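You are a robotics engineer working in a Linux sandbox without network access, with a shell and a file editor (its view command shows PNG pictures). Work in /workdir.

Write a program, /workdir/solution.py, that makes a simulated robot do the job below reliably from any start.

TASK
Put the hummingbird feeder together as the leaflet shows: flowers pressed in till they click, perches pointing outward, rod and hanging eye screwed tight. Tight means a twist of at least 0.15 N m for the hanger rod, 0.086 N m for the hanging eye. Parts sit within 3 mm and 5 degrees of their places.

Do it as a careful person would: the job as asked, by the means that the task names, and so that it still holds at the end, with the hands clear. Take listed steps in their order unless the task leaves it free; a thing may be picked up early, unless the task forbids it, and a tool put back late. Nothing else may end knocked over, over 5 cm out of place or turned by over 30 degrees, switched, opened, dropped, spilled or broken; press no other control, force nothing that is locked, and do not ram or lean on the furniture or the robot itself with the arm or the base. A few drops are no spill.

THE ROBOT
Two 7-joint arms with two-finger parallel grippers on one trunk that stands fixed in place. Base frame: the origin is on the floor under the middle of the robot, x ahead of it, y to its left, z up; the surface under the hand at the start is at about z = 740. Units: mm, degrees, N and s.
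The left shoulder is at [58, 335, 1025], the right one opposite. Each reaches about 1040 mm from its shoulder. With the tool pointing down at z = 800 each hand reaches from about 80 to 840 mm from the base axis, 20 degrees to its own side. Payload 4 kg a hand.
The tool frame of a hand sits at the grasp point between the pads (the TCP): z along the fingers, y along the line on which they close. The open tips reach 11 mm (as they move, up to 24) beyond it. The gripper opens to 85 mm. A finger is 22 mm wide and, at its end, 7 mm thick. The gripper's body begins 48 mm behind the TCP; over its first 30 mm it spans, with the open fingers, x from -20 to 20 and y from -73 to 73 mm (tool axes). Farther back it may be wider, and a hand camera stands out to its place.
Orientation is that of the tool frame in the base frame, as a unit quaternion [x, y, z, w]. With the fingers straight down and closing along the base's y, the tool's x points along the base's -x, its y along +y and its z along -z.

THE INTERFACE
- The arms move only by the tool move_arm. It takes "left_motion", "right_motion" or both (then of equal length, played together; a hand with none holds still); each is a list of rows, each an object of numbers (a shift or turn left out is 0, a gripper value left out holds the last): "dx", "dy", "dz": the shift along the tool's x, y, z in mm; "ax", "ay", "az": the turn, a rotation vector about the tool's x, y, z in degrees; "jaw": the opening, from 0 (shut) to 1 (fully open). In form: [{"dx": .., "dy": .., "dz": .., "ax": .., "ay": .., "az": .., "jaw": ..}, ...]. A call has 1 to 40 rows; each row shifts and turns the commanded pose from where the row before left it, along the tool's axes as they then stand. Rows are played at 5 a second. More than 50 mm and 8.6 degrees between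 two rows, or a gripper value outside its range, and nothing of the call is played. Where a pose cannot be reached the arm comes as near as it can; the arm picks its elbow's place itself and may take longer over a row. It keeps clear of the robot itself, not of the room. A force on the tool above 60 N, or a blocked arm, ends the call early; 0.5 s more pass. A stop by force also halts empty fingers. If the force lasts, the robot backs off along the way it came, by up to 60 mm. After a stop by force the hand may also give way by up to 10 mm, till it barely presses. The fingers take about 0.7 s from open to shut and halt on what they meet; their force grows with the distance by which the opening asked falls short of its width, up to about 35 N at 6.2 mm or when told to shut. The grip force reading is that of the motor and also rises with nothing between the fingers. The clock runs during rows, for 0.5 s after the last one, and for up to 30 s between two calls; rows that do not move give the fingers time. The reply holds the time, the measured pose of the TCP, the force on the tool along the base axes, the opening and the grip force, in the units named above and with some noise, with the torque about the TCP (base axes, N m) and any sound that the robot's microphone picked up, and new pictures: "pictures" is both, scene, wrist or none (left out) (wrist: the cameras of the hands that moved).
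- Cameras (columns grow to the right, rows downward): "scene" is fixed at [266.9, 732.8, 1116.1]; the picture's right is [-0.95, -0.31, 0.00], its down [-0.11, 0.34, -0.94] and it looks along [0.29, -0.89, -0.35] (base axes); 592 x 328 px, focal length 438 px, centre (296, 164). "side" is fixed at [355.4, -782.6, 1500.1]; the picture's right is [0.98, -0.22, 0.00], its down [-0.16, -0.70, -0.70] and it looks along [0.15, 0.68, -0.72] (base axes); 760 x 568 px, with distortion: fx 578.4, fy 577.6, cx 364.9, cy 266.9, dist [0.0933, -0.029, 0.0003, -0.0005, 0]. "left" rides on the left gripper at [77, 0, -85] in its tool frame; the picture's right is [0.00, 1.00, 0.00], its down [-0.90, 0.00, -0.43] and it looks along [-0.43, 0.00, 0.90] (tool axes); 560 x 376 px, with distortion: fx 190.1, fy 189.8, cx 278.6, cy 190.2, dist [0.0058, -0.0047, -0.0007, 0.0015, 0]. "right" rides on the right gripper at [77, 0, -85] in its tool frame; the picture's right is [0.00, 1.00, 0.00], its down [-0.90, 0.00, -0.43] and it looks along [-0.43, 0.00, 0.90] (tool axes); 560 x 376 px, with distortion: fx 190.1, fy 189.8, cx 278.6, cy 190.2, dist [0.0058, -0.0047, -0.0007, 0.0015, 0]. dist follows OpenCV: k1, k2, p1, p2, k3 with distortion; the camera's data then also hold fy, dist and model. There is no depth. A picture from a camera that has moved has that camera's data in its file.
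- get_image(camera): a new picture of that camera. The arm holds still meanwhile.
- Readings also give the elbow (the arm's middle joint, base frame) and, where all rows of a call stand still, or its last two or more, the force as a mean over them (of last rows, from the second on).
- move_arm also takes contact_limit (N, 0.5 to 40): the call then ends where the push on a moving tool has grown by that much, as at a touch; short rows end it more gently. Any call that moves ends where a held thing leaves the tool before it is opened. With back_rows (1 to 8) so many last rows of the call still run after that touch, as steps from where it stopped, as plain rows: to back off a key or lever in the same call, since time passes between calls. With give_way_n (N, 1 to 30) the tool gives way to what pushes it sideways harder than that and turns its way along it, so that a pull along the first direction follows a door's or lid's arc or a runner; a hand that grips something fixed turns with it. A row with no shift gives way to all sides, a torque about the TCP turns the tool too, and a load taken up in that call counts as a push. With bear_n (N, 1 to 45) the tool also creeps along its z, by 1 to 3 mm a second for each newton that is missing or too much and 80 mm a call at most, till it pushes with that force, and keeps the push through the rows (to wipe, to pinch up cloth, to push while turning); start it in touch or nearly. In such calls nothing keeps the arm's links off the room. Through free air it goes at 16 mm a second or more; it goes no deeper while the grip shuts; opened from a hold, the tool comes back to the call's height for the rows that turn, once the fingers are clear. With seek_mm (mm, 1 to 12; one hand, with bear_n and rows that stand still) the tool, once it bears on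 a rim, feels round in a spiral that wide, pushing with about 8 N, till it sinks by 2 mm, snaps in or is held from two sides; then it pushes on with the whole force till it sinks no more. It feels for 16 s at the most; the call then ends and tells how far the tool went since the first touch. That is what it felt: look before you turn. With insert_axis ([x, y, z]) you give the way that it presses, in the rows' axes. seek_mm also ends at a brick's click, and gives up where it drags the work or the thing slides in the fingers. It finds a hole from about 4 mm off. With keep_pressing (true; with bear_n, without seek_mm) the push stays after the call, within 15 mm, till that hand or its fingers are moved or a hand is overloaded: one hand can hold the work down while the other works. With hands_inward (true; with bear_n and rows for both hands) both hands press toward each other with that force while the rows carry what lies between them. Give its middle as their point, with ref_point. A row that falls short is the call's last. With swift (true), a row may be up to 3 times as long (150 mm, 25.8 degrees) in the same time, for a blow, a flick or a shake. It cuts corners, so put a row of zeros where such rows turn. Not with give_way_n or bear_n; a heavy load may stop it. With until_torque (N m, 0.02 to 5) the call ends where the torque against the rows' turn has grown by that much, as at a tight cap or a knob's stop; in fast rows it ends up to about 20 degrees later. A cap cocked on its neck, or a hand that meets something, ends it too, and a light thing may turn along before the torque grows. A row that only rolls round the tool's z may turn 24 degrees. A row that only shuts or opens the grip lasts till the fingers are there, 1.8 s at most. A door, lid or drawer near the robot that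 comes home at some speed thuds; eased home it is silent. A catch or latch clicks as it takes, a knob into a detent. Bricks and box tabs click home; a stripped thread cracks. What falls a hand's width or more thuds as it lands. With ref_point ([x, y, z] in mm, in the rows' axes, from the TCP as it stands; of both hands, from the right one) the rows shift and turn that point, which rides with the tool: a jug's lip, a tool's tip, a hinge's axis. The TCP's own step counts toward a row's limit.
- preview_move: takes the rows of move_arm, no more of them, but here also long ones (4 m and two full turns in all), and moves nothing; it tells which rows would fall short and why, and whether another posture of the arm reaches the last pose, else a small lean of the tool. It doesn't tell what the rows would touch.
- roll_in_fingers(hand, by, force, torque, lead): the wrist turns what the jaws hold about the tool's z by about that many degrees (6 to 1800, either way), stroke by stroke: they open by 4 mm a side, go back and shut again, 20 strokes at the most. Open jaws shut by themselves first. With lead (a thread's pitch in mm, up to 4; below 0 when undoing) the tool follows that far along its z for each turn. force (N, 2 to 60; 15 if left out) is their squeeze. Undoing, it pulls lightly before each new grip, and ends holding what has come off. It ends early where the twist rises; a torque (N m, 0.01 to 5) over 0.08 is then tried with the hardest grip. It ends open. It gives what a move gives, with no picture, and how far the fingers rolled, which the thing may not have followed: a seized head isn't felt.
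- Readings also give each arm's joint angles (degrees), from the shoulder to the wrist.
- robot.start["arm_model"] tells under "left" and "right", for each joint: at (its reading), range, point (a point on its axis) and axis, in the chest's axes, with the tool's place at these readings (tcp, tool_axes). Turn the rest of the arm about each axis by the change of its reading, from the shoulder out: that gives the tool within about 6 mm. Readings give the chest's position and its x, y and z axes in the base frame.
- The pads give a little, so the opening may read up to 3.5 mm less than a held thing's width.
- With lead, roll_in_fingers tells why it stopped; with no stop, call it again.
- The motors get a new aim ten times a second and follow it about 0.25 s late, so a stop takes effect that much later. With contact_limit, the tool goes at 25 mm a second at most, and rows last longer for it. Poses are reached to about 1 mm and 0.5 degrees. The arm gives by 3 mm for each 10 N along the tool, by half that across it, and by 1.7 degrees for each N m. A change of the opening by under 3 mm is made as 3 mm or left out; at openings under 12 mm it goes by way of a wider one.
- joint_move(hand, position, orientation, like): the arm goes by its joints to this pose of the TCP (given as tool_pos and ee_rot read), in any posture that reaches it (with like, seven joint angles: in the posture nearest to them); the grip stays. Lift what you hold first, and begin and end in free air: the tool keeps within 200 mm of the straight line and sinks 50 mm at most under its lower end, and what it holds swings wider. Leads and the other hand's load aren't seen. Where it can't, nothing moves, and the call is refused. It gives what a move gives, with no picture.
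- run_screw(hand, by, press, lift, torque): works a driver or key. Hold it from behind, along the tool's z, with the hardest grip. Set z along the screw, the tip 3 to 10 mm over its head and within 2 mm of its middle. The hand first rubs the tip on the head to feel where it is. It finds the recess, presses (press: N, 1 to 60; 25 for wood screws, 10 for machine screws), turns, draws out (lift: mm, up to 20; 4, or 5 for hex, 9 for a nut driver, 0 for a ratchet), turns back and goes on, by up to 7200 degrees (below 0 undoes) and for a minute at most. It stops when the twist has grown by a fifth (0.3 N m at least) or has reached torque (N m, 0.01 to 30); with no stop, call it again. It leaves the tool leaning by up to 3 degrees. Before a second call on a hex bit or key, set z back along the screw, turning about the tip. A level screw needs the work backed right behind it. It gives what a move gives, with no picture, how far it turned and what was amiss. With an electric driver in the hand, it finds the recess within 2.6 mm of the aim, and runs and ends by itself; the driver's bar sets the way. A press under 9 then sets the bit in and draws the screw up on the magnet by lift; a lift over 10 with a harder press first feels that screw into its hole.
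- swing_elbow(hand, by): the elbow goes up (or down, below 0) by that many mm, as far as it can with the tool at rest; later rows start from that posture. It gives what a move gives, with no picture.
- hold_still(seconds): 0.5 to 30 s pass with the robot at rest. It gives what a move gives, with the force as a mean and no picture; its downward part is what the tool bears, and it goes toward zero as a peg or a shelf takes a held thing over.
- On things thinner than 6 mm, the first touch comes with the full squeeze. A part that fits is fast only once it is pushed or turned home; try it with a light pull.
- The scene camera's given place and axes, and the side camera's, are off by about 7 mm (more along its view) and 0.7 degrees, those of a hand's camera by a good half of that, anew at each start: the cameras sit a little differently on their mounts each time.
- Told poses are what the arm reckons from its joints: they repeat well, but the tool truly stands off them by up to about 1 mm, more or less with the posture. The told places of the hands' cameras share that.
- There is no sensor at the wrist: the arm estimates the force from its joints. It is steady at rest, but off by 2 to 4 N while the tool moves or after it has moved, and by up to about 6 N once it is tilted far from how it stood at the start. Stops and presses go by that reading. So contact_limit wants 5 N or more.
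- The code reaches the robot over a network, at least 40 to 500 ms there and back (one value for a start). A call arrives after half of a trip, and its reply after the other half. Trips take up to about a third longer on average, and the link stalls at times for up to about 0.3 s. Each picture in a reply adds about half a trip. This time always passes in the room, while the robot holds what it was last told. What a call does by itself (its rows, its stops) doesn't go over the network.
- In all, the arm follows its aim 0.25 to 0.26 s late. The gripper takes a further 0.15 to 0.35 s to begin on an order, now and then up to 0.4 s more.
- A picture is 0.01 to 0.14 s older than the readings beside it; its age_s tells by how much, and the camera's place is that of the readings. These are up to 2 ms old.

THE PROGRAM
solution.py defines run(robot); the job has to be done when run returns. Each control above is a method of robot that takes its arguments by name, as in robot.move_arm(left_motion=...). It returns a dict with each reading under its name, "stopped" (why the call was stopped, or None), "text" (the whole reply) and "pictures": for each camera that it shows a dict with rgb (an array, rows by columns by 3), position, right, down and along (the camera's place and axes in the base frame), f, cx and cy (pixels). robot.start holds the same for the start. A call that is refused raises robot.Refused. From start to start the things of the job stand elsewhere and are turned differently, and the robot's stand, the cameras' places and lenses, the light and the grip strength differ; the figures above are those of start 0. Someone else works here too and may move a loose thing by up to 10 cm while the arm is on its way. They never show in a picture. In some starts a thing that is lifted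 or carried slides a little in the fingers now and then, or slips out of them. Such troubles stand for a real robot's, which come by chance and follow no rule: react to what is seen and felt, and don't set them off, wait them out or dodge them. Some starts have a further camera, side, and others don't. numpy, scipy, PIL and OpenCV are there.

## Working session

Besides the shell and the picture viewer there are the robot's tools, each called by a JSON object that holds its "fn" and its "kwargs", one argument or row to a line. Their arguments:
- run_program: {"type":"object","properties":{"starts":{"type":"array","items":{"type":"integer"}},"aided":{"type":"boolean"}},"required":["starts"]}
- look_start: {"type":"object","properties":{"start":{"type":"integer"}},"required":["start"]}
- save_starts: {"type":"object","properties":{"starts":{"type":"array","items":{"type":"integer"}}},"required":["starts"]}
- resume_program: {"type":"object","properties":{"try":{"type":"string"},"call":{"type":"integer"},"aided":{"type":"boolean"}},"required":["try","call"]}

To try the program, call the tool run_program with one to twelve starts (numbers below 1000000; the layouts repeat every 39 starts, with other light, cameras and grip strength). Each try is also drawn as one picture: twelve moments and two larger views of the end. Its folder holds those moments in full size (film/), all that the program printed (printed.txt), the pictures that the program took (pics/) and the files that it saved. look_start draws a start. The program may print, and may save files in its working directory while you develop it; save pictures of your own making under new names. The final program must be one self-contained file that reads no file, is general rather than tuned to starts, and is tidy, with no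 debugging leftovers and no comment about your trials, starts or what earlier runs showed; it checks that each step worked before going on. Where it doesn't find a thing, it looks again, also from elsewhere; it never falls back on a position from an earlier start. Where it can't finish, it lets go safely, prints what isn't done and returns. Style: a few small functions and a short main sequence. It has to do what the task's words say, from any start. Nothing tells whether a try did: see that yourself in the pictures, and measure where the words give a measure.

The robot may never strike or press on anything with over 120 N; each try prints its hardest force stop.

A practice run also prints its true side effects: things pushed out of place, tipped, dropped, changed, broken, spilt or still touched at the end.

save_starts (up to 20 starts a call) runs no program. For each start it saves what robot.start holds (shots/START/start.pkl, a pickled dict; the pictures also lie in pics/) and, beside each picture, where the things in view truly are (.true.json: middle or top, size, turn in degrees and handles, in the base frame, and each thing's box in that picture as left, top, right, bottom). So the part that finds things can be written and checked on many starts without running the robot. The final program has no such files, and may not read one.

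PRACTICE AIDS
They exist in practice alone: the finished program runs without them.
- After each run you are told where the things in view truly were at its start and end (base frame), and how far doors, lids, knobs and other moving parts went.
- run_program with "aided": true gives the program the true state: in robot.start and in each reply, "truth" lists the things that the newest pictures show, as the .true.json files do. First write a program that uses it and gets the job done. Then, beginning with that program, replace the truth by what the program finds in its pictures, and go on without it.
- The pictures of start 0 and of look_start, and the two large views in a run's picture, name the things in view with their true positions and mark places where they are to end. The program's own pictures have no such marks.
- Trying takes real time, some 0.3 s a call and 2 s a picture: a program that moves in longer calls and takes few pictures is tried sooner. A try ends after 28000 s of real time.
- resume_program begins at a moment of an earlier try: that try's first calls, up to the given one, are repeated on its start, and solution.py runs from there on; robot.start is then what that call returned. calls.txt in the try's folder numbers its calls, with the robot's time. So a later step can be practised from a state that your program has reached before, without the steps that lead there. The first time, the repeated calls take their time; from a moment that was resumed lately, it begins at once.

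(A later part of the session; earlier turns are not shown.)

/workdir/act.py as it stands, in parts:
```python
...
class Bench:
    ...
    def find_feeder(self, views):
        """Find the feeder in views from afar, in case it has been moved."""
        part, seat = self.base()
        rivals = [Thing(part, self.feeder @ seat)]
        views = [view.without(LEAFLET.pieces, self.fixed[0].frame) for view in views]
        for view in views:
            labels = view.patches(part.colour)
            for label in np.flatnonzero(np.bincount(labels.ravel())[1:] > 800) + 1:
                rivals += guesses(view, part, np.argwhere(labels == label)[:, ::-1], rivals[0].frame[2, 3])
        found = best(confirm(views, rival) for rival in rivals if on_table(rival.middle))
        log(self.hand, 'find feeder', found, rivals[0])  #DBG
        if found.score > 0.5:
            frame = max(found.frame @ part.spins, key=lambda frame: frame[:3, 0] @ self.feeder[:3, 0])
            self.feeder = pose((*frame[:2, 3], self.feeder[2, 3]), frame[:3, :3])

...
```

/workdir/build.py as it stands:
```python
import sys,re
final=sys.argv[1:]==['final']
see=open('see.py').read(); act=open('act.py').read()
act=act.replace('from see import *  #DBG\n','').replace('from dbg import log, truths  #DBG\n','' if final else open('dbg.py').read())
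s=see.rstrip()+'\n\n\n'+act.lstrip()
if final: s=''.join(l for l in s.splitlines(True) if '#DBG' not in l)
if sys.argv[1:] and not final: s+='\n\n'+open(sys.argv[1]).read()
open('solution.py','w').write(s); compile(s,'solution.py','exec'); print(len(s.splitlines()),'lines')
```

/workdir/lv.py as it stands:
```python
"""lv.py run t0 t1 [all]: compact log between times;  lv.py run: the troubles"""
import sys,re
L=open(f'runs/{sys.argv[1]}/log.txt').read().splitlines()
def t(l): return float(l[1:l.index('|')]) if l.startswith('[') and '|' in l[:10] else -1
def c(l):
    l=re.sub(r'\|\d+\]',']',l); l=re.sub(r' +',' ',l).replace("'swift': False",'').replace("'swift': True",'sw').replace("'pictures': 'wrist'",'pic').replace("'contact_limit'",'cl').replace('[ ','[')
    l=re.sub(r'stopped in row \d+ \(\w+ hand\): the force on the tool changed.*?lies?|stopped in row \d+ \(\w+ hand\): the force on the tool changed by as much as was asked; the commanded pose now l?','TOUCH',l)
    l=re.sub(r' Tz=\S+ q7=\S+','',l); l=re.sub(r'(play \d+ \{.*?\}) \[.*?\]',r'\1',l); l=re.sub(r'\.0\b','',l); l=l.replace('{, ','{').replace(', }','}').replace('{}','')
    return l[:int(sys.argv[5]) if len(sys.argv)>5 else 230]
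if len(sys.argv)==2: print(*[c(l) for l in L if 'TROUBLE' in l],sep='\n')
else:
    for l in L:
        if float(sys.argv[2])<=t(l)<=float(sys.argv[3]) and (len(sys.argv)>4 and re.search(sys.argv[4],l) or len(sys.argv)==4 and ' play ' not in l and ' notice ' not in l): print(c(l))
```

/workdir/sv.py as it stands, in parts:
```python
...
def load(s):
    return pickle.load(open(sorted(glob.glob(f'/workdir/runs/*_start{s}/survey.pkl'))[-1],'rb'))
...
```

```bash
cd /workdir; python lv.py 026_start27 850 1010 'plan|move|site|refit|TROU|notice|cl|find|swings' 200 | head -50;  python mkres.py 025_start28 522.1 2; python build.py x6.py
```

```text
[856.6] r find feeder cover[348.3 109.2 768.5] y36 t0 s0.58 cover[347.8 109.3 769. ] y126 t0 s1.00
[856.6] r notice [eye[411.3 3. 751.7] y74 t90 s0.67] [leaflet[779.6 -39.7 740. ] y-2 t0 s1.00; rack[495.4 -280.1 740. ] y90 t0 s1.00]
[856.6] r plan None
[907.1] r find feeder cover[347.7 109.1 768.5] y36 t0 s0.46 cover[348.3 109.2 769. ] y126 t0 s1.00
[907.1] r notice [eye[412.1 3.9 751.7] y73 t90 s0.81] [leaflet[779.6 -39.7 740. ] y-2 t0 s1.00; rack[495.4 -280.1 740. ] y90 t0 s1.00]
[907.1] r plan None
[907.1] r site [348.32 109.18 740. ] 2.45 [340. -130. 740.] 135.09
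[907.1] r move feeder cost 2 left feeder[348.3 109.2 740. ] y126 t0 s1.00 w6 hc0 lean 0 roll 104 -> [340. -130. 740.] t0 ground
[921.2] l refit [0.03 0.97 0. 0. 0. -0.05] 1.00 [347.52 108.63] 125.87 TRUE cover [348, 110, 783] y36 t0 perch [0, 0, 1, 0] rod[348, 110, 870]y-1
[938.4] l find feeder cover[338. -131.9 769. ] y106 t0 s0.63 cover[340. -130. 769.] y110 t0 s1.00
[938.4] l notice [eye[411. 2.8 751.7] y74 t90 s0.72] [leaflet[779.6 -39.7 740. ] y-2 t0 s1.00; rack[495.4 -280.1 740. ] y90 t0 s1.00]
[938.4] l TROUBLE found no way to take the eye
[945.2] l find feeder cover[337.6 -132.7 769. ] y106 t0 s0.64 cover[338. -131.9 769. ] y106 t0 s1.00
[945.2] l notice [eye[410.8 2.9 751.7] y74 t90 s0.77] [leaflet[779.6 -39.7 740. ] y-2 t0 s1.00; rack[495.4 -280.1 740. ] y90 t0 s1.00]
[945.2] l plan cost 20.4 left eye[410.8 2.9 751.7] y74 t90 s0.77 w28 hc1.3 lean 35 roll 199 -> [510. 140. 740.] t0 ground MID [431. -3. 752.] TRUTH [([432, -3, 752], 74, 90)]
[954.2] l notice [eye[410.9 2.5 751.7] y73 t90 s0.72] [leaflet[779.6 -39.7 740. ] y-2 t0 s1.00; rack[495.4 -280.1 740. ] y90 t0 s1.00]
[954.2] l plan cost 19.9 left eye[410.9 2.5 751.7] y73 t90 s0.72 w28 hc1.3 lean 35 roll 199 -> [510. 140. 740.] t0 ground MID [431. -3. 752.] TRUTH [([432, -3, 752], 74, 90)]
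[971.2] l plan cost 1.1 left eye[510. 140. 740.] y0 t0 s1.00 w4.2 hc0 lean 0 roll 203 -> [338. -133. 926.] t0 seat MID [510. 140. 761.] TRUTH [([510, 139, 761], -1, 0)]
[976.8] l notice [eye[510.1 138.4 740. ] y1 t0 s0.85] [leaflet[779.6 -39.7 740. ] y-2 t0 s1.00; rack[495.4 -280.1 740. ] y90 t0 s1.00]
[976.8] l plan cost 1 left eye[510.1 138.4 740. ] y1 t0 s0.85 w4.2 hc0 lean 0 roll 204 -> [338. -133. 926.] t0 seat MID [510. 138. 761.] TRUTH [([510, 139, 761], -1, 0)]
[988.5] l refit [-0.54 -1.16 0. 0. 0. 0.22] 1.00 [338.84 -132.88] 105.85 TRUE cover [339, -132, 783] y16 t0 perch [0, 0, 0, 0] rod[339, -132, 870]y-21 eye[338, -133, 975]y56
[(0, 0), (1, 0), (1, 1), (1, 3), (1, 2), (2, 3), (2, 0), (2, 1)] r ['205 519.1 s move_arm', '206 522.1 s move_arm']
1491 lines
```

```bash
cd /workdir && sed -i 's/        if found.score > 0.5:/        if found.score > 0.35:/' act.py && python build.py && tail -5 solution.py
```

```text
1476 lines
        print(f'Not done: {trouble}. Parts left:', ', '.join(step.part.name for step in todo) or 'none')
        with suppress(Trouble):
            bench.let_go()
    with suppress(Trouble):
        bench.park()
```

{"fn": "run_program", "kwargs": {
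  "starts": [72,73,74,75,76,66,57,69,41,45,52,54],
  "aided": true
}}

```text
start 72: the program ran to its end; ended at 624 s after 192 calls; force stops 0; side effects: none; picture: runs/027_start72/film.png
truly, at the start (base frame, mm): nectar bowl middle [600.0, -136.0, 778.0], turned -97.0 degrees; feeder cover middle [629.0, 151.0, 754.0], turned 48.0 degrees; green perch middle [390.0, -26.0, 748.0], turned 169.0 degrees; green perch middle [593.0, -372.0, 748.0], turned -51.0 degrees; green perch middle [766.0, -360.0, 748.0], turned -156.0 degrees; green perch middle [745.0, -484.0, 748.0], turned 109.0 degrees; sealing washer middle [450.0, 388.0, 744.0], turned -51.0 degrees; ant moat middle [357.0, 288.0, 755.0], turned 151.0 degrees; feeder flower middle [451.0, -160.0, 750.0], turned 134.0 degrees; feeder flower middle [347.0, -174.0, 750.0], turned 91.0 degrees; feeder flower middle [454.0, -485.0, 750.0], turned -39.0 degrees; feeder flower middle [671.0, -460.0, 750.0], turned -73.0 degrees; hanger rod middle [618.0, 311.0, 804.0], turned -123.0 degrees; hanging eye middle [730.0, -21.0, 752.0], turned -148.0 degrees
truly, at the end (base frame, mm): nectar bowl middle [430.0, 129.0, 778.0], turned -71.0 degrees; feeder cover middle [429.0, 129.0, 783.0], turned 46.0 degrees; green perch middle [390.0, -26.0, 748.0], turned 169.0 degrees; green perch middle [593.0, -372.0, 748.0], turned -51.0 degrees; green perch middle [766.0, -360.0, 748.0], turned -156.0 degrees; green perch middle [745.0, -484.0, 748.0], turned 109.0 degrees; sealing washer middle [450.0, 388.0, 744.0], turned -51.0 degrees; ant moat middle [356.0, 288.0, 755.0], turned 152.0 degrees; feeder flower middle [429.0, 176.0, 792.0], turned -170.0 degrees; feeder flower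 middle [382.0, 129.0, 792.0], turned 167.0 degrees; feeder flower middle [405.0, 286.0, 749.0], turned -50.0 degrees; feeder flower middle [430.0, 82.0, 792.0], turned -16.0 degrees; hanger rod middle [618.0, 311.0, 804.0], turned -123.0 degrees; hanging eye middle [730.0, -21.0, 752.0], turned -148.0 degrees
Trying again: a part slipped out of the fingers.
Trying again: a part slipped out of the fingers.
Trying again: a pose was out of reach.
Trying again: a pose was out of reach.
Trying again: a pose was out of reach.
Trying again: a pose was out of reach.
Trying again: a pose was out of reach.
Trying again: a part slipped out of the fingers.
Not done: found no way to take the flower. Parts left: flower, perch, perch, perch, perch, washer, rod, moat, eye

start 73: the program ran to its end; ended at 1273 s after 494 calls; force stops 0; side effects: none; picture: runs/027_start73/film.png
truly, at the start (base frame, mm): nectar bowl middle [707.0, 13.0, 778.0], turned -19.0 degrees; feeder cover middle [610.0, 230.0, 754.0], turned -168.0 degrees; green perch middle [639.0, -245.0, 748.0], turned -38.0 degrees; green perch middle [415.0, -188.0, 748.0], turned 155.0 degrees; green perch middle [742.0, -198.0, 748.0], turned -22.0 degrees; green perch middle [773.0, -381.0, 748.0], turned -38.0 degrees; sealing washer middle [459.0, 28.0, 744.0], turned 136.0 degrees; ant moat middle [774.0, 162.0, 755.0], turned -100.0 degrees; feeder flower middle [841.0, -263.0, 750.0], turned 152.0 degrees; feeder flower middle [501.0, -24.0, 750.0], turned 109.0 degrees; feeder flower middle [403.0, -250.0, 750.0], turned 89.0 degrees; feeder flower middle [596.0, -416.0, 750.0], turned -146.0 degrees; hanger rod middle [776.0, 232.0, 804.0], turned -100.0 degrees; hanging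 eye middle [578.0, 13.0, 752.0], turned 15.0 degrees
truly, at the end (base frame, mm): nectar bowl middle [361.0, 147.0, 778.0], turned 146.0 degrees; feeder cover middle [361.0, 146.0, 783.0], turned 38.0 degrees; green perch middle [259.0, 159.0, 788.0], turned 172.0 degrees; green perch middle [374.0, 249.0, 788.0], turned 82.0 degrees; green perch middle [464.0, 134.0, 788.0], turned -4.0 degrees; green perch middle [349.0, 44.0, 788.0], turned -95.0 degrees; sealing washer middle [361.0, 146.0, 802.0], turned 52.0 degrees; ant moat middle [361.0, 146.0, 911.0], turned -22.0 degrees; feeder flower middle [367.0, 193.0, 792.0], turned 18.0 degrees; feeder flower middle [355.0, 99.0, 792.0], turned -25.0 degrees; feeder flower middle [408.0, 140.0, 792.0], turned -10.0 degrees; feeder flower middle [315.0, 152.0, 792.0], turned 135.0 degrees; hanger rod middle [361.0, 147.0, 870.0], turned -147.0 degrees; hanging eye middle [361.0, 146.0, 947.0], turned 82.0 degrees
Trying again: found no way to take the perch.
Trying again: the feeder is not where it stood.
Trying again: found no way to take the perch.
Trying again: the fingers missed the perch.
The feeder is put together.

start 74: the program ran to its end; ended at 901 s after 378 calls; force stops 0; side effects: none; picture: runs/027_start74/film.png
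truly, at the start (base frame, mm): nectar bowl middle [544.0, -48.0, 778.0], turned -85.0 degrees; feeder cover middle [571.0, 246.0, 754.0], turned 62.0 degrees; green perch middle [565.0, 74.0, 748.0], turned -96.0 degrees; green perch middle [416.0, 8.0, 748.0], turned -138.0 degrees; green perch middle [603.0, -442.0, 748.0], turned -35.0 degrees; green perch middle [724.0, -353.0, 748.0], turned 107.0 degrees; sealing washer middle [564.0, 452.0, 744.0], turned -73.0 degrees; ant moat middle [774.0, 305.0, 755.0], turned -26.0 degrees; feeder flower middle [414.0, -89.0, 750.0], turned 31.0 degrees; feeder flower middle [376.0, -186.0, 750.0], turned -179.0 degrees; feeder flower middle [607.0, -335.0, 750.0], turned 20.0 degrees; feeder flower middle [472.0, -424.0, 750.0], turned 136.0 degrees; hanger rod middle [548.0, 399.0, 804.0], turned -58.0 degrees; hanging eye middle [399.0, -290.0, 752.0], turned 1.0 degrees; feeder leaflet middle [837.0, -25.0, 873.0], turned -101.0 degrees
truly, at the end (base frame, mm): nectar bowl middle [414.0, 166.0, 778.0], turned -160.0 degrees; feeder cover middle [414.0, 166.0, 783.0], turned -72.0 degrees; green perch middle [367.0, 74.0, 788.0], turned -115.0 degrees; green perch middle [322.0, 212.0, 788.0], turned 155.0 degrees; green perch middle [506.0, 119.0, 788.0], turned -24.0 degrees; green perch middle [461.0, 258.0, 788.0], turned 65.0 degrees; sealing washer middle [414.0, 166.0, 802.0], turned 142.0 degrees; ant moat middle [414.0, 166.0, 911.0], turned -95.0 degrees; feeder flower middle [372.0, 187.0, 792.0], turned -33.0 degrees; feeder flower middle [456.0, 144.0, 792.0], turned 64.0 degrees; feeder flower middle [392.0, 124.0, 792.0], turned -38.0 degrees; feeder flower middle [436.0, 208.0, 792.0], turned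 111.0 degrees; hanger rod middle [414.0, 166.0, 870.0], turned -149.0 degrees; hanging eye middle [414.0, 166.0, 947.0], turned -102.0 degrees
Trying again: the fingers missed the bowl.
The feeder is put together.

start 75: the program ran to its end; ended at 1104 s after 435 calls; force stops 0; side effects: none; picture: runs/027_start75/film.png
truly, at the start (base frame, mm): nectar bowl middle [562.0, -232.0, 778.0], turned -106.0 degrees; feeder cover middle [659.0, 92.0, 754.0], turned 4.0 degrees; green perch middle [663.0, -479.0, 748.0], turned -158.0 degrees; green perch middle [505.0, -88.0, 748.0], turned 140.0 degrees; green perch middle [632.0, -368.0, 748.0], turned 89.0 degrees; green perch middle [739.0, -232.0, 748.0], turned 96.0 degrees; sealing washer middle [708.0, 223.0, 744.0], turned 16.0 degrees; ant moat middle [599.0, -62.0, 755.0], turned 61.0 degrees; feeder flower middle [678.0, -38.0, 750.0], turned 43.0 degrees; feeder flower middle [441.0, -322.0, 750.0], turned -139.0 degrees; feeder flower middle [834.0, -528.0, 750.0], turned 143.0 degrees; feeder flower middle [757.0, -316.0, 750.0], turned 64.0 degrees; hanger rod middle [815.0, 118.0, 804.0], turned -92.0 degrees; hanging eye middle [817.0, -443.0, 752.0], turned 46.0 degrees
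truly, at the end (base frame, mm): nectar bowl middle [367.0, -183.0, 778.0], turned 145.0 degrees; feeder cover middle [367.0, -184.0, 783.0], turned -154.0 degrees; green perch middle [269.0, -151.0, 788.0], turned 164.0 degrees; green perch middle [465.0, -217.0, 788.0], turned -19.0 degrees; green perch middle [333.0, -281.0, 788.0], turned -109.0 degrees; green perch middle [400.0, -86.0, 788.0], turned 74.0 degrees; sealing washer middle [368.0, -183.0, 802.0], turned -145.0 degrees; ant moat middle [368.0, -183.0, 911.0], turned -27.0 degrees; feeder flower middle [352.0, -228.0, 792.0], turned -90.0 degrees; feeder flower middle [323.0, -168.0, 792.0], turned 178.0 degrees; feeder flower middle [382.0, -139.0, 792.0], turned -94.0 degrees; feeder flower middle [412.0, -199.0, 792.0], turned 5.0 degrees; hanger rod middle [367.0, -183.0, 870.0], turned -110.0 degrees; hanging eye middle [368.0, -184.0, 947.0], turned 144.0 degrees
Trying again: the fingers missed the flower.
Trying again: the moat did not go in.
The feeder is put together.

start 76: the program ran to its end; ended at 1045 s after 392 calls; force stops 0; side effects: none; picture: runs/027_start76/film.png
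truly, at the start (base frame, mm): nectar bowl middle [474.0, 62.0, 778.0], turned 130.0 degrees; feeder cover middle [749.0, -183.0, 754.0], turned -91.0 degrees; green perch middle [522.0, -184.0, 748.0], turned 64.0 degrees; green perch middle [483.0, -357.0, 748.0], turned -149.0 degrees; green perch middle [713.0, -355.0, 748.0], turned 150.0 degrees; green perch middle [885.0, -532.0, 748.0], turned -49.0 degrees; sealing washer middle [521.0, 206.0, 744.0], turned -81.0 degrees; ant moat middle [752.0, 283.0, 755.0], turned 175.0 degrees; feeder flower middle [610.0, -270.0, 750.0], turned -74.0 degrees; feeder flower middle [682.0, -426.0, 750.0], turned -19.0 degrees; feeder flower middle [492.0, -422.0, 750.0], turned 51.0 degrees; feeder flower middle [778.0, -446.0, 750.0], turned 62.0 degrees; hanger rod middle [842.0, 104.0, 804.0], turned -61.0 degrees; hanging eye middle [805.0, -22.0, 752.0], turned -53.0 degrees
truly, at the end (base frame, mm): nectar bowl middle [485.0, 70.0, 778.0], turned 32.0 degrees; feeder cover middle [485.0, 70.0, 783.0], turned -153.0 degrees; green perch middle [583.0, 39.0, 788.0], turned -15.0 degrees; green perch middle [386.0, 100.0, 788.0], turned 164.0 degrees; green perch middle [515.0, 169.0, 788.0], turned 75.0 degrees; green perch middle [454.0, -28.0, 788.0], turned -105.0 degrees; sealing washer middle [485.0, 70.0, 802.0], turned 162.0 degrees; ant moat middle [484.0, 70.0, 911.0], turned 157.0 degrees; feeder flower middle [499.0, 115.0, 792.0], turned -123.0 degrees; feeder flower middle [440.0, 84.0, 792.0], turned -120.0 degrees; feeder flower middle [470.0, 25.0, 792.0], turned 17.0 degrees; feeder flower middle [529.0, 56.0, 792.0], turned 20.0 degrees; hanger rod middle [485.0, 70.0, 870.0], turned -50.0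 degrees; hanging eye middle [485.0, 69.0, 947.0], turned 66.0 degrees
Trying again: the feeder is not where it stood.
Trying again: a part slipped out of the fingers.
The feeder is put together.

start 66: the program ran to its end; ended at 934 s after 386 calls; force stops 0; side effects: none; picture: runs/027_start66/film.png
truly, at the start (base frame, mm): nectar bowl middle [629.0, 8.0, 778.0], turned 116.0 degrees; feeder cover middle [435.0, 247.0, 754.0], turned 64.0 degrees; green perch middle [715.0, -268.0, 748.0], turned 86.0 degrees; green perch middle [563.0, -439.0, 748.0], turned -18.0 degrees; green perch middle [665.0, -138.0, 748.0], turned 33.0 degrees; green perch middle [663.0, -402.0, 748.0], turned -78.0 degrees; sealing washer middle [635.0, 330.0, 744.0], turned -159.0 degrees; ant moat middle [612.0, 481.0, 755.0], turned 110.0 degrees; feeder flower middle [497.0, -33.0, 750.0], turned -101.0 degrees; feeder flower middle [694.0, -343.0, 750.0], turned -160.0 degrees; feeder flower middle [362.0, -120.0, 750.0], turned -107.0 degrees; feeder flower middle [294.0, -187.0, 750.0], turned -139.0 degrees; hanger rod middle [638.0, 390.0, 804.0], turned -57.0 degrees; hanging eye middle [432.0, -3.0, 752.0], turned 74.0 degrees; feeder leaflet middle [872.0, -43.0, 873.0], turned -92.0 degrees
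truly, at the end (base frame, mm): nectar bowl middle [363.0, 146.0, 778.0], turned 28.0 degrees; feeder cover middle [363.0, 146.0, 783.0], turned -57.0 degrees; green perch middle [384.0, 247.0, 788.0], turned 79.0 degrees; green perch middle [342.0, 45.0, 788.0], turned -100.0 degrees; green perch middle [464.0, 125.0, 788.0], turned -9.0 degrees; green perch middle [262.0, 167.0, 788.0], turned 170.0 degrees; sealing washer middle [363.0, 146.0, 802.0], turned 50.0 degrees; ant moat middle [363.0, 146.0, 911.0], turned 8.0 degrees; feeder flower middle [373.0, 192.0, 792.0], turned 163.0 degrees; feeder flower middle [409.0, 136.0, 792.0], turned 137.0 degrees; feeder flower middle [353.0, 100.0, 792.0], turned 147.0 degrees; feeder flower middle [317.0, 156.0, 792.0], turned 153.0 degrees; hanger rod middle [363.0, 146.0, 870.0], turned -63.0 degrees; hanging eye middle [362.0, 146.0, 947.0], turned -9.0 degrees
Trying again: the fingers missed the bowl.
The feeder is put together.

start 57: the program ran to its end; ended at 894 s after 389 calls; force stops 0; side effects: none; picture: runs/027_start57/film.png
truly, at the start (base frame, mm): nectar bowl middle [456.0, -105.0, 778.0], turned 147.0 degrees; feeder cover middle [672.0, 165.0, 754.0], turned -14.0 degrees; green perch middle [493.0, -493.0, 748.0], turned -117.0 degrees; green perch middle [644.0, -264.0, 748.0], turned 148.0 degrees; green perch middle [634.0, -533.0, 748.0], turned 34.0 degrees; green perch middle [649.0, -444.0, 748.0], turned -16.0 degrees; sealing washer middle [662.0, 350.0, 744.0], turned 153.0 degrees; ant moat middle [743.0, 342.0, 755.0], turned 59.0 degrees; feeder flower middle [551.0, -281.0, 756.0], turned -159.0 degrees; feeder flower middle [634.0, -334.0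, 750.0], turned 115.0 degrees; feeder flower middle [691.0, -328.0, 750.0], turned -51.0 degrees; feeder flower middle [567.0, -474.0, 750.0], turned 50.0 degrees; hanger rod middle [588.0, 352.0, 804.0], turned -57.0 degrees; hanging eye middle [672.0, -81.0, 752.0], turned 109.0 degrees
truly, at the end (base frame, mm): nectar bowl middle [487.0, -105.0, 778.0], turned 71.0 degrees; feeder cover middle [487.0, -105.0, 783.0], turned -130.0 degrees; green perch middle [385.0, -114.0, 788.0], turned -175.0 degrees; green perch middle [477.0, -2.0, 788.0], turned 97.0 degrees; green perch middle [590.0, -95.0, 788.0], turned 6.0 degrees; green perch middle [497.0, -207.0, 788.0], turned -83.0 degrees; sealing washer middle [487.0, -105.0, 802.0], turned 57.0 degrees; ant moat middle [488.0, -105.0, 911.0], turned -12.0 degrees; feeder flower middle [491.0, -151.0, 792.0], turned -141.0 degrees; feeder flower middle [534.0, -101.0, 792.0], turned 73.0 degrees; feeder flower middle [483.0, -58.0, 792.0], turned -134.0 degrees; feeder flower middle [440.0, -109.0, 792.0], turned 23.0 degrees; hanger rod middle [487.0, -105.0, 870.0], turned -88.0 degrees; hanging eye middle [487.0, -105.0, 947.0], turned 96.0 degrees
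Trying again: a part slipped out of the fingers.
The feeder is put together.

start 69: the program ran to its end; ended at 937 s after 418 calls; force stops 0; side effects: none; picture: runs/027_start69/film.png
truly, at the start (base frame, mm): nectar bowl middle [624.0, 93.0, 778.0], turned -176.0 degrees; feeder cover middle [370.0, 118.0, 754.0], turned 96.0 degrees; green perch middle [643.0, -434.0, 748.0], turned -3.0 degrees; green perch middle [690.0, -196.0, 748.0], turned -79.0 degrees; green perch middle [683.0, -104.0, 748.0], turned -167.0 degrees; green perch middle [573.0, -217.0, 748.0], turned -49.0 degrees; sealing washer middle [508.0, 173.0, 744.0], turned -77.0 degrees; ant moat middle [689.0, 445.0, 755.0], turned -47.0 degrees; feeder flower middle [514.0, -390.0, 758.0], turned 156.0 degrees; feeder flower middle [659.0, -276.0, 750.0], turned -20.0 degrees; feeder flower middle [392.0, -399.0, 750.0], turned -78.0 degrees; feeder flower middle [386.0, -277.0, 750.0], turned -109.0 degrees; hanger rod middle [534.0, 306.0, 804.0], turned -61.0 degrees; hanging eye middle [612.0, -75.0, 752.0], turned 128.0 degrees
truly, at the end (base frame, mm): nectar bowl middle [402.0, -43.0, 778.0], turned 52.0 degrees; feeder cover middle [403.0, -43.0, 783.0], turned -29.0 degrees; green perch middle [373.0, 56.0, 788.0], turned 109.0 degrees; green perch middle [304.0, -73.0, 788.0], turned -161.0 degrees; green perch middle [501.0, -13.0, 788.0], turned 19.0 degrees; green perch middle [432.0, -141.0, 788.0], turned -71.0 degrees; sealing washer middle [402.0, -43.0, 802.0], turned 161.0 degrees; ant moat middle [403.0, -42.0, 911.0], turned -132.0 degrees; feeder flower middle [416.0, -88.0, 792.0], turned -4.0 degrees; feeder flower middle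 [448.0, -30.0, 792.0], turned -99.0 degrees; feeder flower middle [389.0, 2.0, 792.0], turned -72.0 degrees; feeder flower middle [357.0, -56.0, 792.0], turned 168.0 degrees; hanger rod middle [402.0, -43.0, 870.0], turned -61.0 degrees; hanging eye middle [403.0, -43.0, 947.0], turned 156.0 degrees
The feeder is put together.

start 41: the program ran to its end; ended at 1053 s after 394 calls; force stops 0; side effects: none; picture: runs/027_start41/film.png
truly, at the start (base frame, mm): nectar bowl middle [633.0, 68.0, 778.0], turned -89.0 degrees; feeder cover middle [489.0, 252.0, 754.0], turned -16.0 degrees; green perch middle [496.0, 4.0, 748.0], turned 166.0 degrees; green perch middle [583.0, -419.0, 748.0], turned -92.0 degrees; green perch middle [421.0, -480.0, 748.0], turned 173.0 degrees; green perch middle [582.0, -305.0, 748.0], turned 88.0 degrees; sealing washer middle [496.0, 420.0, 744.0], turned 87.0 degrees; ant moat middle [564.0, 515.0, 755.0], turned -111.0 degrees; feeder flower middle [355.0, -116.0, 750.0], turned -19.0 degrees; feeder flower middle [464.0, -96.0, 750.0], turned -14.0 degrees; feeder flower middle [667.0, -279.0, 750.0], turned -1.0 degrees; feeder flower middle [620.0, -208.0, 750.0], turned -136.0 degrees; hanger rod middle [720.0, 235.0, 804.0], turned -83.0 degrees; hanging eye middle [564.0, -69.0, 752.0], turned -164.0 degrees
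truly, at the end (base frame, mm): nectar bowl middle [391.0, 108.0, 778.0], turned 145.0 degrees; feeder cover middle [392.0, 108.0, 783.0], turned -160.0 degrees; green perch middle [434.0, 202.0, 788.0], turned 67.0 degrees; green perch middle [349.0, 14.0, 788.0], turned -113.0 degrees; green perch middle [298.0, 151.0, 788.0], turned 156.0 degrees; green perch middle [486.0, 66.0, 788.0], turned -21.0 degrees; sealing washer middle [391.0, 108.0, 802.0], turned -71.0 degrees; ant moat middle [391.0, 107.0, 911.0], turned 145.0 degrees; feeder flower middle [349.0, 128.0, 792.0], turned -97.0 degrees; feeder flower middle [372.0, 65.0, 792.0], turned -174.0 degrees; feeder flower middle [434.0, 88.0, 792.0], turned -72.0 degrees; feeder flower middle [411.0, 151.0, 792.0], turned -170.0 degrees; hanger rod middle [391.0, 108.0, 870.0], turned -84.0 degrees; hanging eye middle [391.0, 108.0, 947.0], turned -12.0 degrees
The feeder is put together.

start 45: the program ran to its end; ended at 1031 s after 380 calls; force stops 0; side effects: none; picture: runs/027_start45/film.png
truly, at the start (base frame, mm): nectar bowl middle [587.0, 29.0, 778.0], turned -96.0 degrees; feeder cover middle [376.0, 114.0, 754.0], turned 144.0 degrees; green perch middle [650.0, 193.0, 748.0], turned 103.0 degrees; green perch middle [573.0, -150.0, 748.0], turned 142.0 degrees; green perch middle [395.0, -88.0, 748.0], turned -114.0 degrees; green perch middle [539.0, -469.0, 748.0], turned -160.0 degrees; sealing washer middle [380.0, 288.0, 744.0], turned -162.0 degrees; ant moat middle [464.0, 334.0, 755.0], turned -46.0 degrees; feeder flower middle [747.0, 23.0, 750.0], turned -130.0 degrees; feeder flower middle [477.0, -264.0, 758.0], turned -168.0 degrees; feeder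 flower middle [663.0, -121.0, 750.0], turned 78.0 degrees; feeder flower middle [384.0, -390.0, 750.0], turned 37.0 degrees; hanger rod middle [669.0, 310.0, 804.0], turned -112.0 degrees; hanging eye middle [746.0, -261.0, 752.0], turned 55.0 degrees
truly, at the end (base frame, mm): nectar bowl middle [562.0, 24.0, 778.0], turned 137.0 degrees; feeder cover middle [562.0, 23.0, 783.0], turned 19.0 degrees; green perch middle [655.0, -22.0, 788.0], turned -24.0 degrees; green perch middle [607.0, 116.0, 788.0], turned 63.0 degrees; green perch middle [469.0, 68.0, 788.0], turned 157.0 degrees; green perch middle [517.0, -69.0, 788.0], turned -114.0 degrees; sealing washer middle [562.0, 24.0, 802.0], turned 31.0 degrees; ant moat middle [563.0, 24.0, 911.0], turned -117.0 degrees; feeder flower middle [583.0, 66.0, 792.0], turned 59.0 degrees; feeder flower middle [541.0, -19.0, 792.0], turned 130.0 degrees; feeder flower middle [604.0, 3.0, 792.0], turned -20.0 degrees; feeder flower middle [520.0, 44.0, 792.0], turned -36.0 degrees; hanger rod middle [562.0, 24.0, 870.0], turned -78.0 degrees; hanging eye middle [562.0, 24.0, 947.0], turned 171.0 degrees
The feeder is put together.

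start 52: the program ran to its end; ended at 925 s after 366 calls; force stops 0; side effects: none; picture: runs/027_start52/film.png
truly, at the start (base frame, mm): nectar bowl middle [604.0, -95.0, 778.0], turned -151.0 degrees; feeder cover middle [594.0, 147.0, 754.0], turned 111.0 degrees; green perch middle [409.0, -200.0, 748.0], turned -62.0 degrees; green perch middle [396.0, -372.0, 748.0], turned 123.0 degrees; green perch middle [787.0, -432.0, 748.0], turned -170.0 degrees; green perch middle [622.0, -352.0, 748.0], turned -109.0 degrees; sealing washer middle [381.0, 31.0, 744.0], turned -123.0 degrees; ant moat middle [435.0, 336.0, 755.0], turned -45.0 degrees; feeder flower middle [437.0, 3.0, 750.0], turned -41.0 degrees; feeder flower middle [755.0, -296.0, 750.0], turned -127.0 degrees; feeder flower middle [683.0, -313.0, 750.0], turned 164.0 degrees; feeder flower middle [618.0, -513.0, 750.0], turned -101.0 degrees; hanger rod middle [577.0, 355.0, 804.0], turned -88.0 degrees; hanging eye middle [622.0, -266.0, 752.0], turned -62.0 degrees; feeder leaflet middle [837.0, 13.0, 873.0], turned -91.0 degrees
truly, at the end (base frame, mm): nectar bowl middle [345.0, 180.0, 778.0], turned 127.0 degrees; feeder cover middle [345.0, 181.0, 783.0], turned -18.0 degrees; green perch middle [298.0, 273.0, 788.0], turned 119.0 degrees; green perch middle [437.0, 228.0, 788.0], turned 29.0 degrees; green perch middle [392.0, 89.0, 788.0], turned -60.0 degrees; green perch middle [253.0, 133.0, 788.0], turned -150.0 degrees; sealing washer middle [345.0, 181.0, 802.0], turned 146.0 degrees; ant moat middle [345.0, 180.0, 911.0], turned -139.0 degrees; feeder flower middle [303.0, 160.0, 792.0], turned -131.0 degrees; feeder flower middle [324.0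, 223.0, 792.0], turned 176.0 degrees; feeder flower middle [366.0, 139.0, 792.0], turned 61.0 degrees; feeder flower middle [387.0, 202.0, 792.0], turned -131.0 degrees; hanger rod middle [345.0, 180.0, 870.0], turned -75.0 degrees; hanging eye middle [345.0, 180.0, 947.0], turned 84.0 degrees
The feeder is put together.

start 54: the program ran to its end; ended at 920 s after 369 calls; force stops 0; side effects: none; picture: runs/027_start54/film.png
truly, at the start (base frame, mm): nectar bowl middle [608.0, -132.0, 778.0], turned -93.0 degrees; feeder cover middle [663.0, 102.0, 754.0], turned 174.0 degrees; green perch middle [617.0, -313.0, 748.0], turned -138.0 degrees; green perch middle [724.0, -315.0, 748.0], turned 105.0 degrees; green perch middle [454.0, -175.0, 748.0], turned 20.0 degrees; green perch middle [653.0, -512.0, 748.0], turned 73.0 degrees; sealing washer middle [484.0, -11.0, 744.0], turned 138.0 degrees; ant moat middle [826.0, 33.0, 755.0], turned -121.0 degrees; feeder flower middle [464.0, -378.0, 750.0], turned -171.0 degrees; feeder flower middle [471.0, -112.0, 750.0], turned -87.0 degrees; feeder flower middle [668.0, -640.0, 750.0], turned -28.0 degrees; feeder flower middle [723.0, -401.0, 750.0], turned 69.0 degrees; hanger rod middle [660.0, 229.0, 804.0], turned -127.0 degrees; hanging eye middle [746.0, -83.0, 752.0], turned -106.0 degrees
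truly, at the end (base frame, mm): nectar bowl middle [459.0, 122.0, 778.0], turned -173.0 degrees; feeder cover middle [459.0, 122.0, 783.0], turned 54.0 degrees; green perch middle [358.0, 105.0, 788.0], turned -169.0 degrees; green perch middle [442.0, 224.0, 788.0], turned 101.0 degrees; green perch middle [561.0, 138.0, 788.0], turned 9.0 degrees; green perch middle [476.0, 20.0, 788.0], turned -79.0 degrees; sealing washer middle [459.0, 122.0, 802.0], turned 45.0 degrees; ant moat middle [460.0, 122.0, 911.0], turned -136.0 degrees; feeder flower middle [413.0, 114.0, 792.0], turned 138.0 degrees; feeder flower middle [452.0, 168.0, 792.0], turned 173.0 degrees; feeder flower middle [467.0, 75.0, 792.0], turned -6.0 degrees; feeder flower middle [506.0, 129.0, 792.0], turned 11.0 degrees; hanger rod middle [459.0, 122.0, 870.0], turned -107.0 degrees; hanging eye middle [459.0, 122.0, 947.0], turned -5.0 degrees
The feeder is put together.
```

```bash
cd /workdir; python lv.py 027_start72; python lv.py 027_start72 190 420 'plan|TROU|play' 210 | grep -vE 'sw, pic' | head -70
```

```text
[85.9] r TROUBLE a part slipped out of the fingers
[164.6] r TROUBLE a part slipped out of the fingers
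[263.6] r TROUBLE a pose was out of reach
[317.2] r TROUBLE a pose was out of reach
[369.6] r TROUBLE a pose was out of reach
[420.1] r TROUBLE a pose was out of reach
[472.1] r TROUBLE a pose was out of reach
[524.6] r TROUBLE a part slipped out of the fingers
[619.9] r TROUBLE found no way to take the flower
[190.9] r play 17 {pic} p=[553.7 -78.2 843.7] roll=142 gap=25.6 F=[-0.6, -1, -0.4] TRUTH [([553, -78, 819], -32, 1)]
[192.2] r play 3  p=[555.3 -75.7 828.3] roll=142 gap=25.6 F=[0.4, -0.4, -1.3] TRUTH [([555, -75, 803], -32, 1)]
[193.7] r play 3 {cl: 6} p=[554.8 -75.7 818.2] roll=142 gap=25.6 F=[-0.3, -0.9, 0.7] TOUCH TRUTH [([554, -76, 793], -32, 1)]
[194.9] r play 1  p=[554.8 -75.7 818.1] roll=142 gap=37.2 F=[-0.3, -0.7, -0.3] 
[196.9] r play 7 {sw} p=[555.3 -76.1 831.9] roll=142 gap=37.2 F=[-1.5, 0.7, -1.1] 
[198.4] r play 1  p=[555.3 -76. 831.9] roll=142 gap=0 F=[-1.4, 0.7, -1.1] 
[200.4] r play 7 {'bear_n': 25} p=[556.1 -75.9 825.8] roll=142 gap=0 F=[-6.7, -3, 24.4] snap TRUE cover [567, -30, 783] y75 t0 perch [] 
[201.6] r play 3 {sw} p=[554.9 -76. 830.3] roll=142 gap=0 F=[-0.1, 0.2, -1.2] 
[201.6] r plan cost 3.7 right flower[344.8 -173.6 740. ] y-2 t0 s0.88 w25.4 hc0 lean 0 roll 142 -> [613. -42. 782.] t0 seat MID [345. -174. 750.] TRUTH [([347, -174, 750], 91, 0)]
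[208] r plan cost 2.8 right flower[346.8 -173.1 740. ] y-5 t0 s0.88 w25.4 hc0 lean 0 roll 134 -> [522. -19. 782.] t0 seat MID [347. -173. 750.] TRUTH [([347, -174, 750], 91, 0)]
[211.6] r play 5 {sw} p=[346.6 -173. 789.2] roll=134 gap=38 F=[-1.4, 1.5, -1.7] 
[213.4] r play 3 {cl: 6} p=[346.8 -172.9 774.9] roll=134 gap=38 F=[-1.1, -0.3, 0.3] 
[214.6] r play 1  p=[346.8 -172.9 774.9] roll=134 gap=25.3 F=[-1.1, -0.3, 0.3] 
[217.9] r play 13 {pic} p=[521.2 -17.9 842.8] roll=79 gap=25.3 F=[-0.9, 0.7, -2.2] TRUTH [([580, 15, 792], 174, 0), ([521, -18, 818], 151, 1), ([555, -76, 792], -32, 0)]
[219.4] r play 3  p=[521.8 -16.9 828.6] roll=80 gap=25.3 F=[-0.6, 0.6, -1.3] TRUTH [([580, 15, 792], 174, 0), ([522, -17, 804], 150, 1), ([555, -76, 792], -32, 0)]
[220.8] r play 3 {cl: 6} p=[521.1 -17.8 818.2] roll=80 gap=25.3 F=[1.4, 0.7, 0.3] TOUCH TRUTH [([579, 15, 792], 173, 0), ([521, -18, 793], 150, 1), ([554, -76, 792], -32, 0)]
[222] r play 1  p=[521. -17.9 818. ] roll=80 gap=38 F=[0.5, 0.7, -0.8] 
[224.1] r play 7 {sw} p=[521.7 -17.2 831.9] roll=80 gap=38 F=[0, -1.4, 0.3] 
[225.5] r play 1  p=[521.7 -17.2 831.9] roll=80 gap=0 F=[-0.1, -1.4, 0.4] 
[227.5] r play 7 {'bear_n': 25} p=[522.4 -16.6 825.7] roll=80 gap=0 F=[-6.6, -4.7, 24.7] snap TRUE cover [567, -30, 783] y74 t0 perch [] 
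[228.7] r play 3 {sw} p=[521.6 -18.2 830.1] roll=80 gap=0 F=[-0.1, -1.7, -0.5] 
[228.7] r plan cost 33 right flower[430.9 -380.2 759.8] y5 t180 s0.88 w25.4 hc6.4 lean 60 roll 80 -> [295. 109. 753.] t90 ground MID [431. -380. 750.] TRUTH [([431, -380, 750], 126, 180)]
[243.4] r plan cost 32.7 right flower[431.4 -379.7 759.8] y-3 t180 s0.77 w25.4 hc6.4 lean 60 roll 78 -> [295. 109. 753.] t90 ground MID [431. -380. 750.] TRUTH [([431, -380, 750], 126, 180)]
[252.9] r play 7 {sw} p=[419.7 -392.6 786.7] roll=79 gap=38 F=[0.9, -1.8, -1.6] 
[254.8] r play 3 {cl: 6} p=[419.5 -392. 762.7] roll=79 gap=38 F=[0.2, -0.4, -0.9] 
[256.1] r play 1  p=[419.5 -392. 762.7] roll=79 gap=25.3 F=[0.3, -0.3, -0.9] 
[263.6] r play 40  p=[305.5 51.7 811.1] roll=129 gap=25.3 F=[-2.6, -1.6, 1.2] TEXT right hand out of reach, approached as far as the arm can: row 33 (row 33: joint 6, 7 at its end (1 is at the shoulder); short 
[263.6] r TROUBLE a pose was out of reach
[264.5] r play 1 {pic} p=[305.9 51.4 811.6] roll=143 gap=25.3 F=[-1.8, -0.4, -0.1] TRUTH [([313, 43, 795], -160, 97)]
[271.6] r play 31  p=[419.8 -391.6 772.9] roll=79 gap=25.3 F=[-0.7, 1.1, -0.2] TRUTH [([431, -379, 760], 126, 180)]
[273.1] r play 3 {cl: 6} p=[420.5 -391.8 762.8] roll=79 gap=25.3 F=[-0.9, 1, 3.7] TRUTH [([431, -379, 750], 126, 180)]
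[274.3] r play 1  p=[420.3 -391.7 761.6] roll=79 gap=38 F=[-1.2, -0.1, 1.9] TRUTH [([431, -379, 750], 126, 180)]
[281.9] r plan cost 33 right flower[431.4 -379.7 759.8] y-43 t180 s1.00 w25.4 hc6.4 lean 60 roll 78 -> [295. 109. 753.] t90 ground MID [431. -380. 750.] TRUTH [([431, -379, 750], 126, 180)]
[297.4] r plan cost 33.4 right flower[431.4 -378.5 759.8] y-1 t180 s0.81 w25.4 hc6.4 lean 60 roll 76 -> [295. 109. 753.] t90 ground MID [431. -378. 750.] TRUTH [([431, -379, 750], 126, 180)]
[306.6] r play 7 {sw} p=[420.2 -391.5 786.7] roll=77 gap=37.2 F=[-0.6, -1.1, -3] 
[308.6] r play 3 {cl: 6} p=[420.1 -391.3 762.6] roll=77 gap=37.2 F=[1.2, 1.3, 0] 
[310] r play 1  p=[420.1 -391.4 762.6] roll=77 gap=25.3 F=[0.7, 0.5, -1.1] 
[317.2] r play 39  p=[308.7 46.8 811.8] roll=128 gap=25.3 F=[-0.5, -0.9, 0.6] TEXT right hand out of reach, approached as far as the arm can: row 32 (row 32: joint 6, 7 at its end (1 is at the shoulder); short 
[317.2] r TROUBLE a pose was out of reach
[318.1] r play 1 {pic} p=[309.1 46.2 812.8] roll=143 gap=25.3 F=[-1.3, -0.7, -1.3] TRUTH [([316, 38, 796], -160, 97)]
[325] r play 30  p=[419.5 -391.3 773.4] roll=77 gap=25.3 F=[0.4, -0.3, 0.7] TRUTH [([430, -378, 761], 125, 179)]
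[326.5] r play 3 {cl: 6} p=[419.4 -391. 762.7] roll=77 gap=25.3 F=[0.3, 0.3, 2.1] TRUTH [([430, -378, 750], 126, 180)]
[327.9] r play 1  p=[419.4 -391.2 761.5] roll=77 gap=38 F=[-0.5, -0.2, -0.6] TRUTH [([430, -378, 750], 125, 180)]
[335.4] r plan cost 33.6 right flower[431.4 -378.5 759.8] y-41 t180 s1.00 w25.4 hc6.4 lean 60 roll 76 -> [295. 109. 753.] t90 ground MID [431. -378. 750.] TRUTH [([430, -378, 750], 125, 180)]
[349.8] r plan cost 32.5 right flower[429.8 -377.5 759.8] y-1 t180 s0.79 w25.4 hc6.4 lean 60 roll 77 -> [295. 109. 753.] t90 ground MID [430. -378. 750.] TRUTH [([430, -378, 750], 125, 180)]
[358.9] r play 7 {sw} p=[418.3 -390.8 786.2] roll=77 gap=37.2 F=[-0.6, 0.9, -1.2] 
[360.8] r play 3 {cl: 6} p=[418.8 -390.9 762.2] roll=77 gap=37.2 F=[1.1, -0.1, -0.5] 
[362.2] r play 1  p=[418.8 -390.9 762.2] roll=77 gap=25.3 F=[1, -0.2, -0.6] 
[369.6] r play 39  p=[308.5 46.6 811.5] roll=128 gap=25.3 F=[-0.8, -1.1, -1.8] TEXT right hand out of reach, approached as far as the arm can: row 32 (row 32: joint 6, 7 at its end (1 is at the shoulder); short
[369.6] r TROUBLE a pose was out of reach
[370.6] r play 1 {pic} p=[309.1 46.2 812.2] roll=143 gap=25.3 F=[-0.9, -0.3, -1.9] TRUTH [([316, 38, 795], -161, 98)]
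[377.5] r play 30  p=[419.5 -390.2 771.6] roll=77 gap=25.3 F=[0, 0.4, 2.3] TRUTH [([430, -377, 760], 125, 180)]
[378.9] r play 3 {cl: 6} p=[419.4 -389.6 762. ] roll=77 gap=25.3 F=[0.5, -0.4, 5.3] TRUTH [([430, -376, 750], 125, 180)]
[380.6] r play 1  p=[419.3 -389.6 762. ] roll=77 gap=38 F=[-0.7, 0, 0.5] TRUTH [([430, -376, 750], 125, 180)]
[388.1] r plan cost 32.7 right flower[429.8 -377.5 759.8] y-41 t180 s1.00 w25.4 hc6.4 lean 60 roll 77 -> [295. 109. 753.] t90 ground MID [430. -378. 750.] TRUTH [([430, -376, 750], 125, 180)]
[401.6] r plan cost 32.4 right flower[429.8 -375.8 759.8] y-0 t180 s0.83 w25.4 hc6.4 lean 60 roll 76 -> [295. 109. 753.] t90 ground MID [430. -376. 750.] TRUTH [([430, -376, 750], 125, 180)]
[409.4] r play 7 {sw} p=[419. -389.4 786. ] roll=76 gap=37.2 F=[-0.1, 0.8, -1.2] 
[411.4] r play 3 {cl: 6} p=[418.8 -388.7 762.4] roll=76 gap=37.2 F=[-1.6, 0.4, 0.1] 
[412.8] r play 1  p=[418.8 -388.7 762.5] roll=76 gap=25.3 F=[-1.6, 0.3, 0.1] 
```

```bash
cd /workdir && python lv.py 027_start72 226 275 'joints|TEXT|swung|unfl' 600;  python lv.py 027_start72 472 625 'plan|TROU|joints|TEXT|move|site|notice' 260 | grep -v joints| head -30; python -c "
import pickle;s=pickle.load(open('shots/33/start.pkl','rb'));print(s['arm_model']['right'], s['chest position'])"
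```

```text
[228.7] r joints [41.80; 45.80; 14.30; 79.90; -12.40; 56.00; 109.80] [289.00; -132.00; 1317.20]
[238] r joints [6.90; 40.20; 21.70; 92.80; -17.70; 50.60; 126.50] [331.90; -302.90; 1345.00]
[240.1] r joints [-6.20; 20.40; 22.50; 132.60; -15.40; 29.50; 146.00] [207.20; -351.80; 1418.10]
[243.4] r joints [-91.00; 64.90; -31.00; 127.90; -52.80; 31.80; 168.70] [47.00; -709.10; 1206.00]
[256.1] r joints [-88.40; 75.40; -43.90; 128.40; -53.90; 14.90; 166.20] [63.90; -736.10; 1135.00]
[263.6] r play 40  p=[305.5 51.7 811.1] roll=129 gap=25.3 F=[-2.6, -1.6, 1.2] TEXT right hand out of reach, approached as far as the arm can: row 33 (row 33: joint 6, 7 at its end (1 is at the shoulder); short by 13 mm and 2 degrees) right joints allow a turn about the tool's z of: [360, 0] TRUTH [([313, 43, 794], -146, 95)]
[263.6] r joints [35.30; 84.30; -92.30; 93.90; -92.50; -117.40; 175.10] [407.90; -97.90; 1073.20]
[274.3] r joints [-89.10; 76.50; -45.10; 128.10; -50.10; 13.90; 162.60] [59.00; -738.10; 1128.00]
[472.1] r TROUBLE a pose was out of reach
[489.7] r notice [moat[355.8 288.2 770.8] y115 t169 s0.78; washer[452.3 389.3 740. ] y-5 t0 s0.84; rod[620.4 310.3 740. ] y29 t0 s0.81; eye[742.1 -41.1 751.7] y-148 t90 s0.80; washer[696.6 310.9 752.9] y74 t90 s0.47; washer[732.5 237.6 752.9] y69 t90 s0.41; wa
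[489.7] r plan cost 32.6 right flower[429.3 -373.9 759.8] y-38 t180 s1.00 w25.4 hc6.4 lean 60 roll 74 -> [295. 109. 753.] t90 ground MID [429. -374. 750.] TRUTH [([429, -373, 750], 127, 180)]
[504.3] r notice [moat[355.8 288.2 770.8] y115 t169 s0.78; washer[452.3 389.3 740. ] y-5 t0 s0.84; rod[620.4 310.3 740. ] y29 t0 s0.81; eye[742.1 -41.1 751.7] y-148 t90 s0.80; washer[696.6 310.9 752.9] y74 t90 s0.47; washer[732.5 237.6 752.9] y69 t90 s0.41; wa
[504.3] r plan cost 29.3 right flower[429.4 -372.4 760.8] y-0 t178 s0.81 w25.4 hc3.8 lean 38 roll 106 -> [520. 170. 753.] t90 ground MID [429. -372. 751.] TRUTH [([429, -373, 750], 127, 180)]
[524.6] r TROUBLE a part slipped out of the fingers
[530.7] r notice [moat[355.8 288.2 770.8] y115 t169 s0.78; washer[452.3 389.3 740. ] y-5 t0 s0.84; rod[620.4 310.3 740. ] y29 t0 s0.81; eye[742.1 -41.1 751.7] y-148 t90 s0.80; washer[696.6 310.9 752.9] y74 t90 s0.47; washer[732.5 237.6 752.9] y69 t90 s0.41; wa
[530.7] r plan None
[571.4] r notice [moat[356.4 289.6 740. ] y-1 t0 s1.00; perch[405.7 -28.7 740. ] y169 t0 s0.74; perch[583.1 -359.6 740. ] y-50 t0 s0.71; perch[749.7 -499.6 740. ] y109 t0 s0.86; perch[781. -353.4 740. ] y-156 t0 s0.85; washer[452.6 388.9 740. ] y-10 t0 s0.83; 
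[571.4] r plan None
[571.4] r site [566.43 -29.2 740. ] -11.58 [430. 130. 740.] 135.81
[571.4] r move feeder cost 2.7 right feeder[566.4 -29.2 740. ] y-15 t0 s1.00 w6 hc0 lean 0 roll 107 -> [430. 130. 740.] t0 ground
[619.9] r notice [moat[356.4 289.6 740. ] y-1 t0 s1.00; perch[583.1 -359.6 740. ] y-50 t0 s0.71; perch[749.7 -499.6 740. ] y109 t0 s0.86; perch[781. -353.4 740. ] y-156 t0 s0.85; washer[452.6 388.9 740. ] y-10 t0 s0.83; flower[403.9 280.1 742.1] y169 t48 s0.60
[619.9] r TROUBLE found no way to take the flower
{'at': [-13.86, 15.74, -47.28, 85.51, 11.53, 83.55, 146.26], 'range': [[-175.0, 175.0], [-126.0, 126.0], [-175.0, 175.0], [2.0, 145.0], [-175.0, 175.0], [-117.0, 117.0], [-175.0, 175.0]], 'point': [[60.0, -330.0, -128.4], [58.7, -335.2, 0.0], [112.6, -355.1, 202.5], [164.6, -363.5, 406.3], [333.9, -243.6, 385.0], [421.5, -185.1, 373.6], [422.0, -184.5, 206.1]], 'axis': [[0.0, 0.0, 1.0], [0.2396, 0.9709, 0.0], [-0.2633, 0.065, -0.9625], [-0.524, 0.8281, 0.1992], [-0.8281, -0.55, 0.1081], [-0.5532, 0.8331, 0.0006], [-0.0033, -0.0029, 1.0]], 'slides': [False, False, False, False, False, False, False], 'tcp': [422.4, -184.1, 64.1], 'tool_axes': [[-1.0, 0.0027, -0.0032], [0.0027, 1.0, 0.0029], [0.0033, 0.0029, -1.0]]} [-0.1, 0.0, 1024.8]
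```

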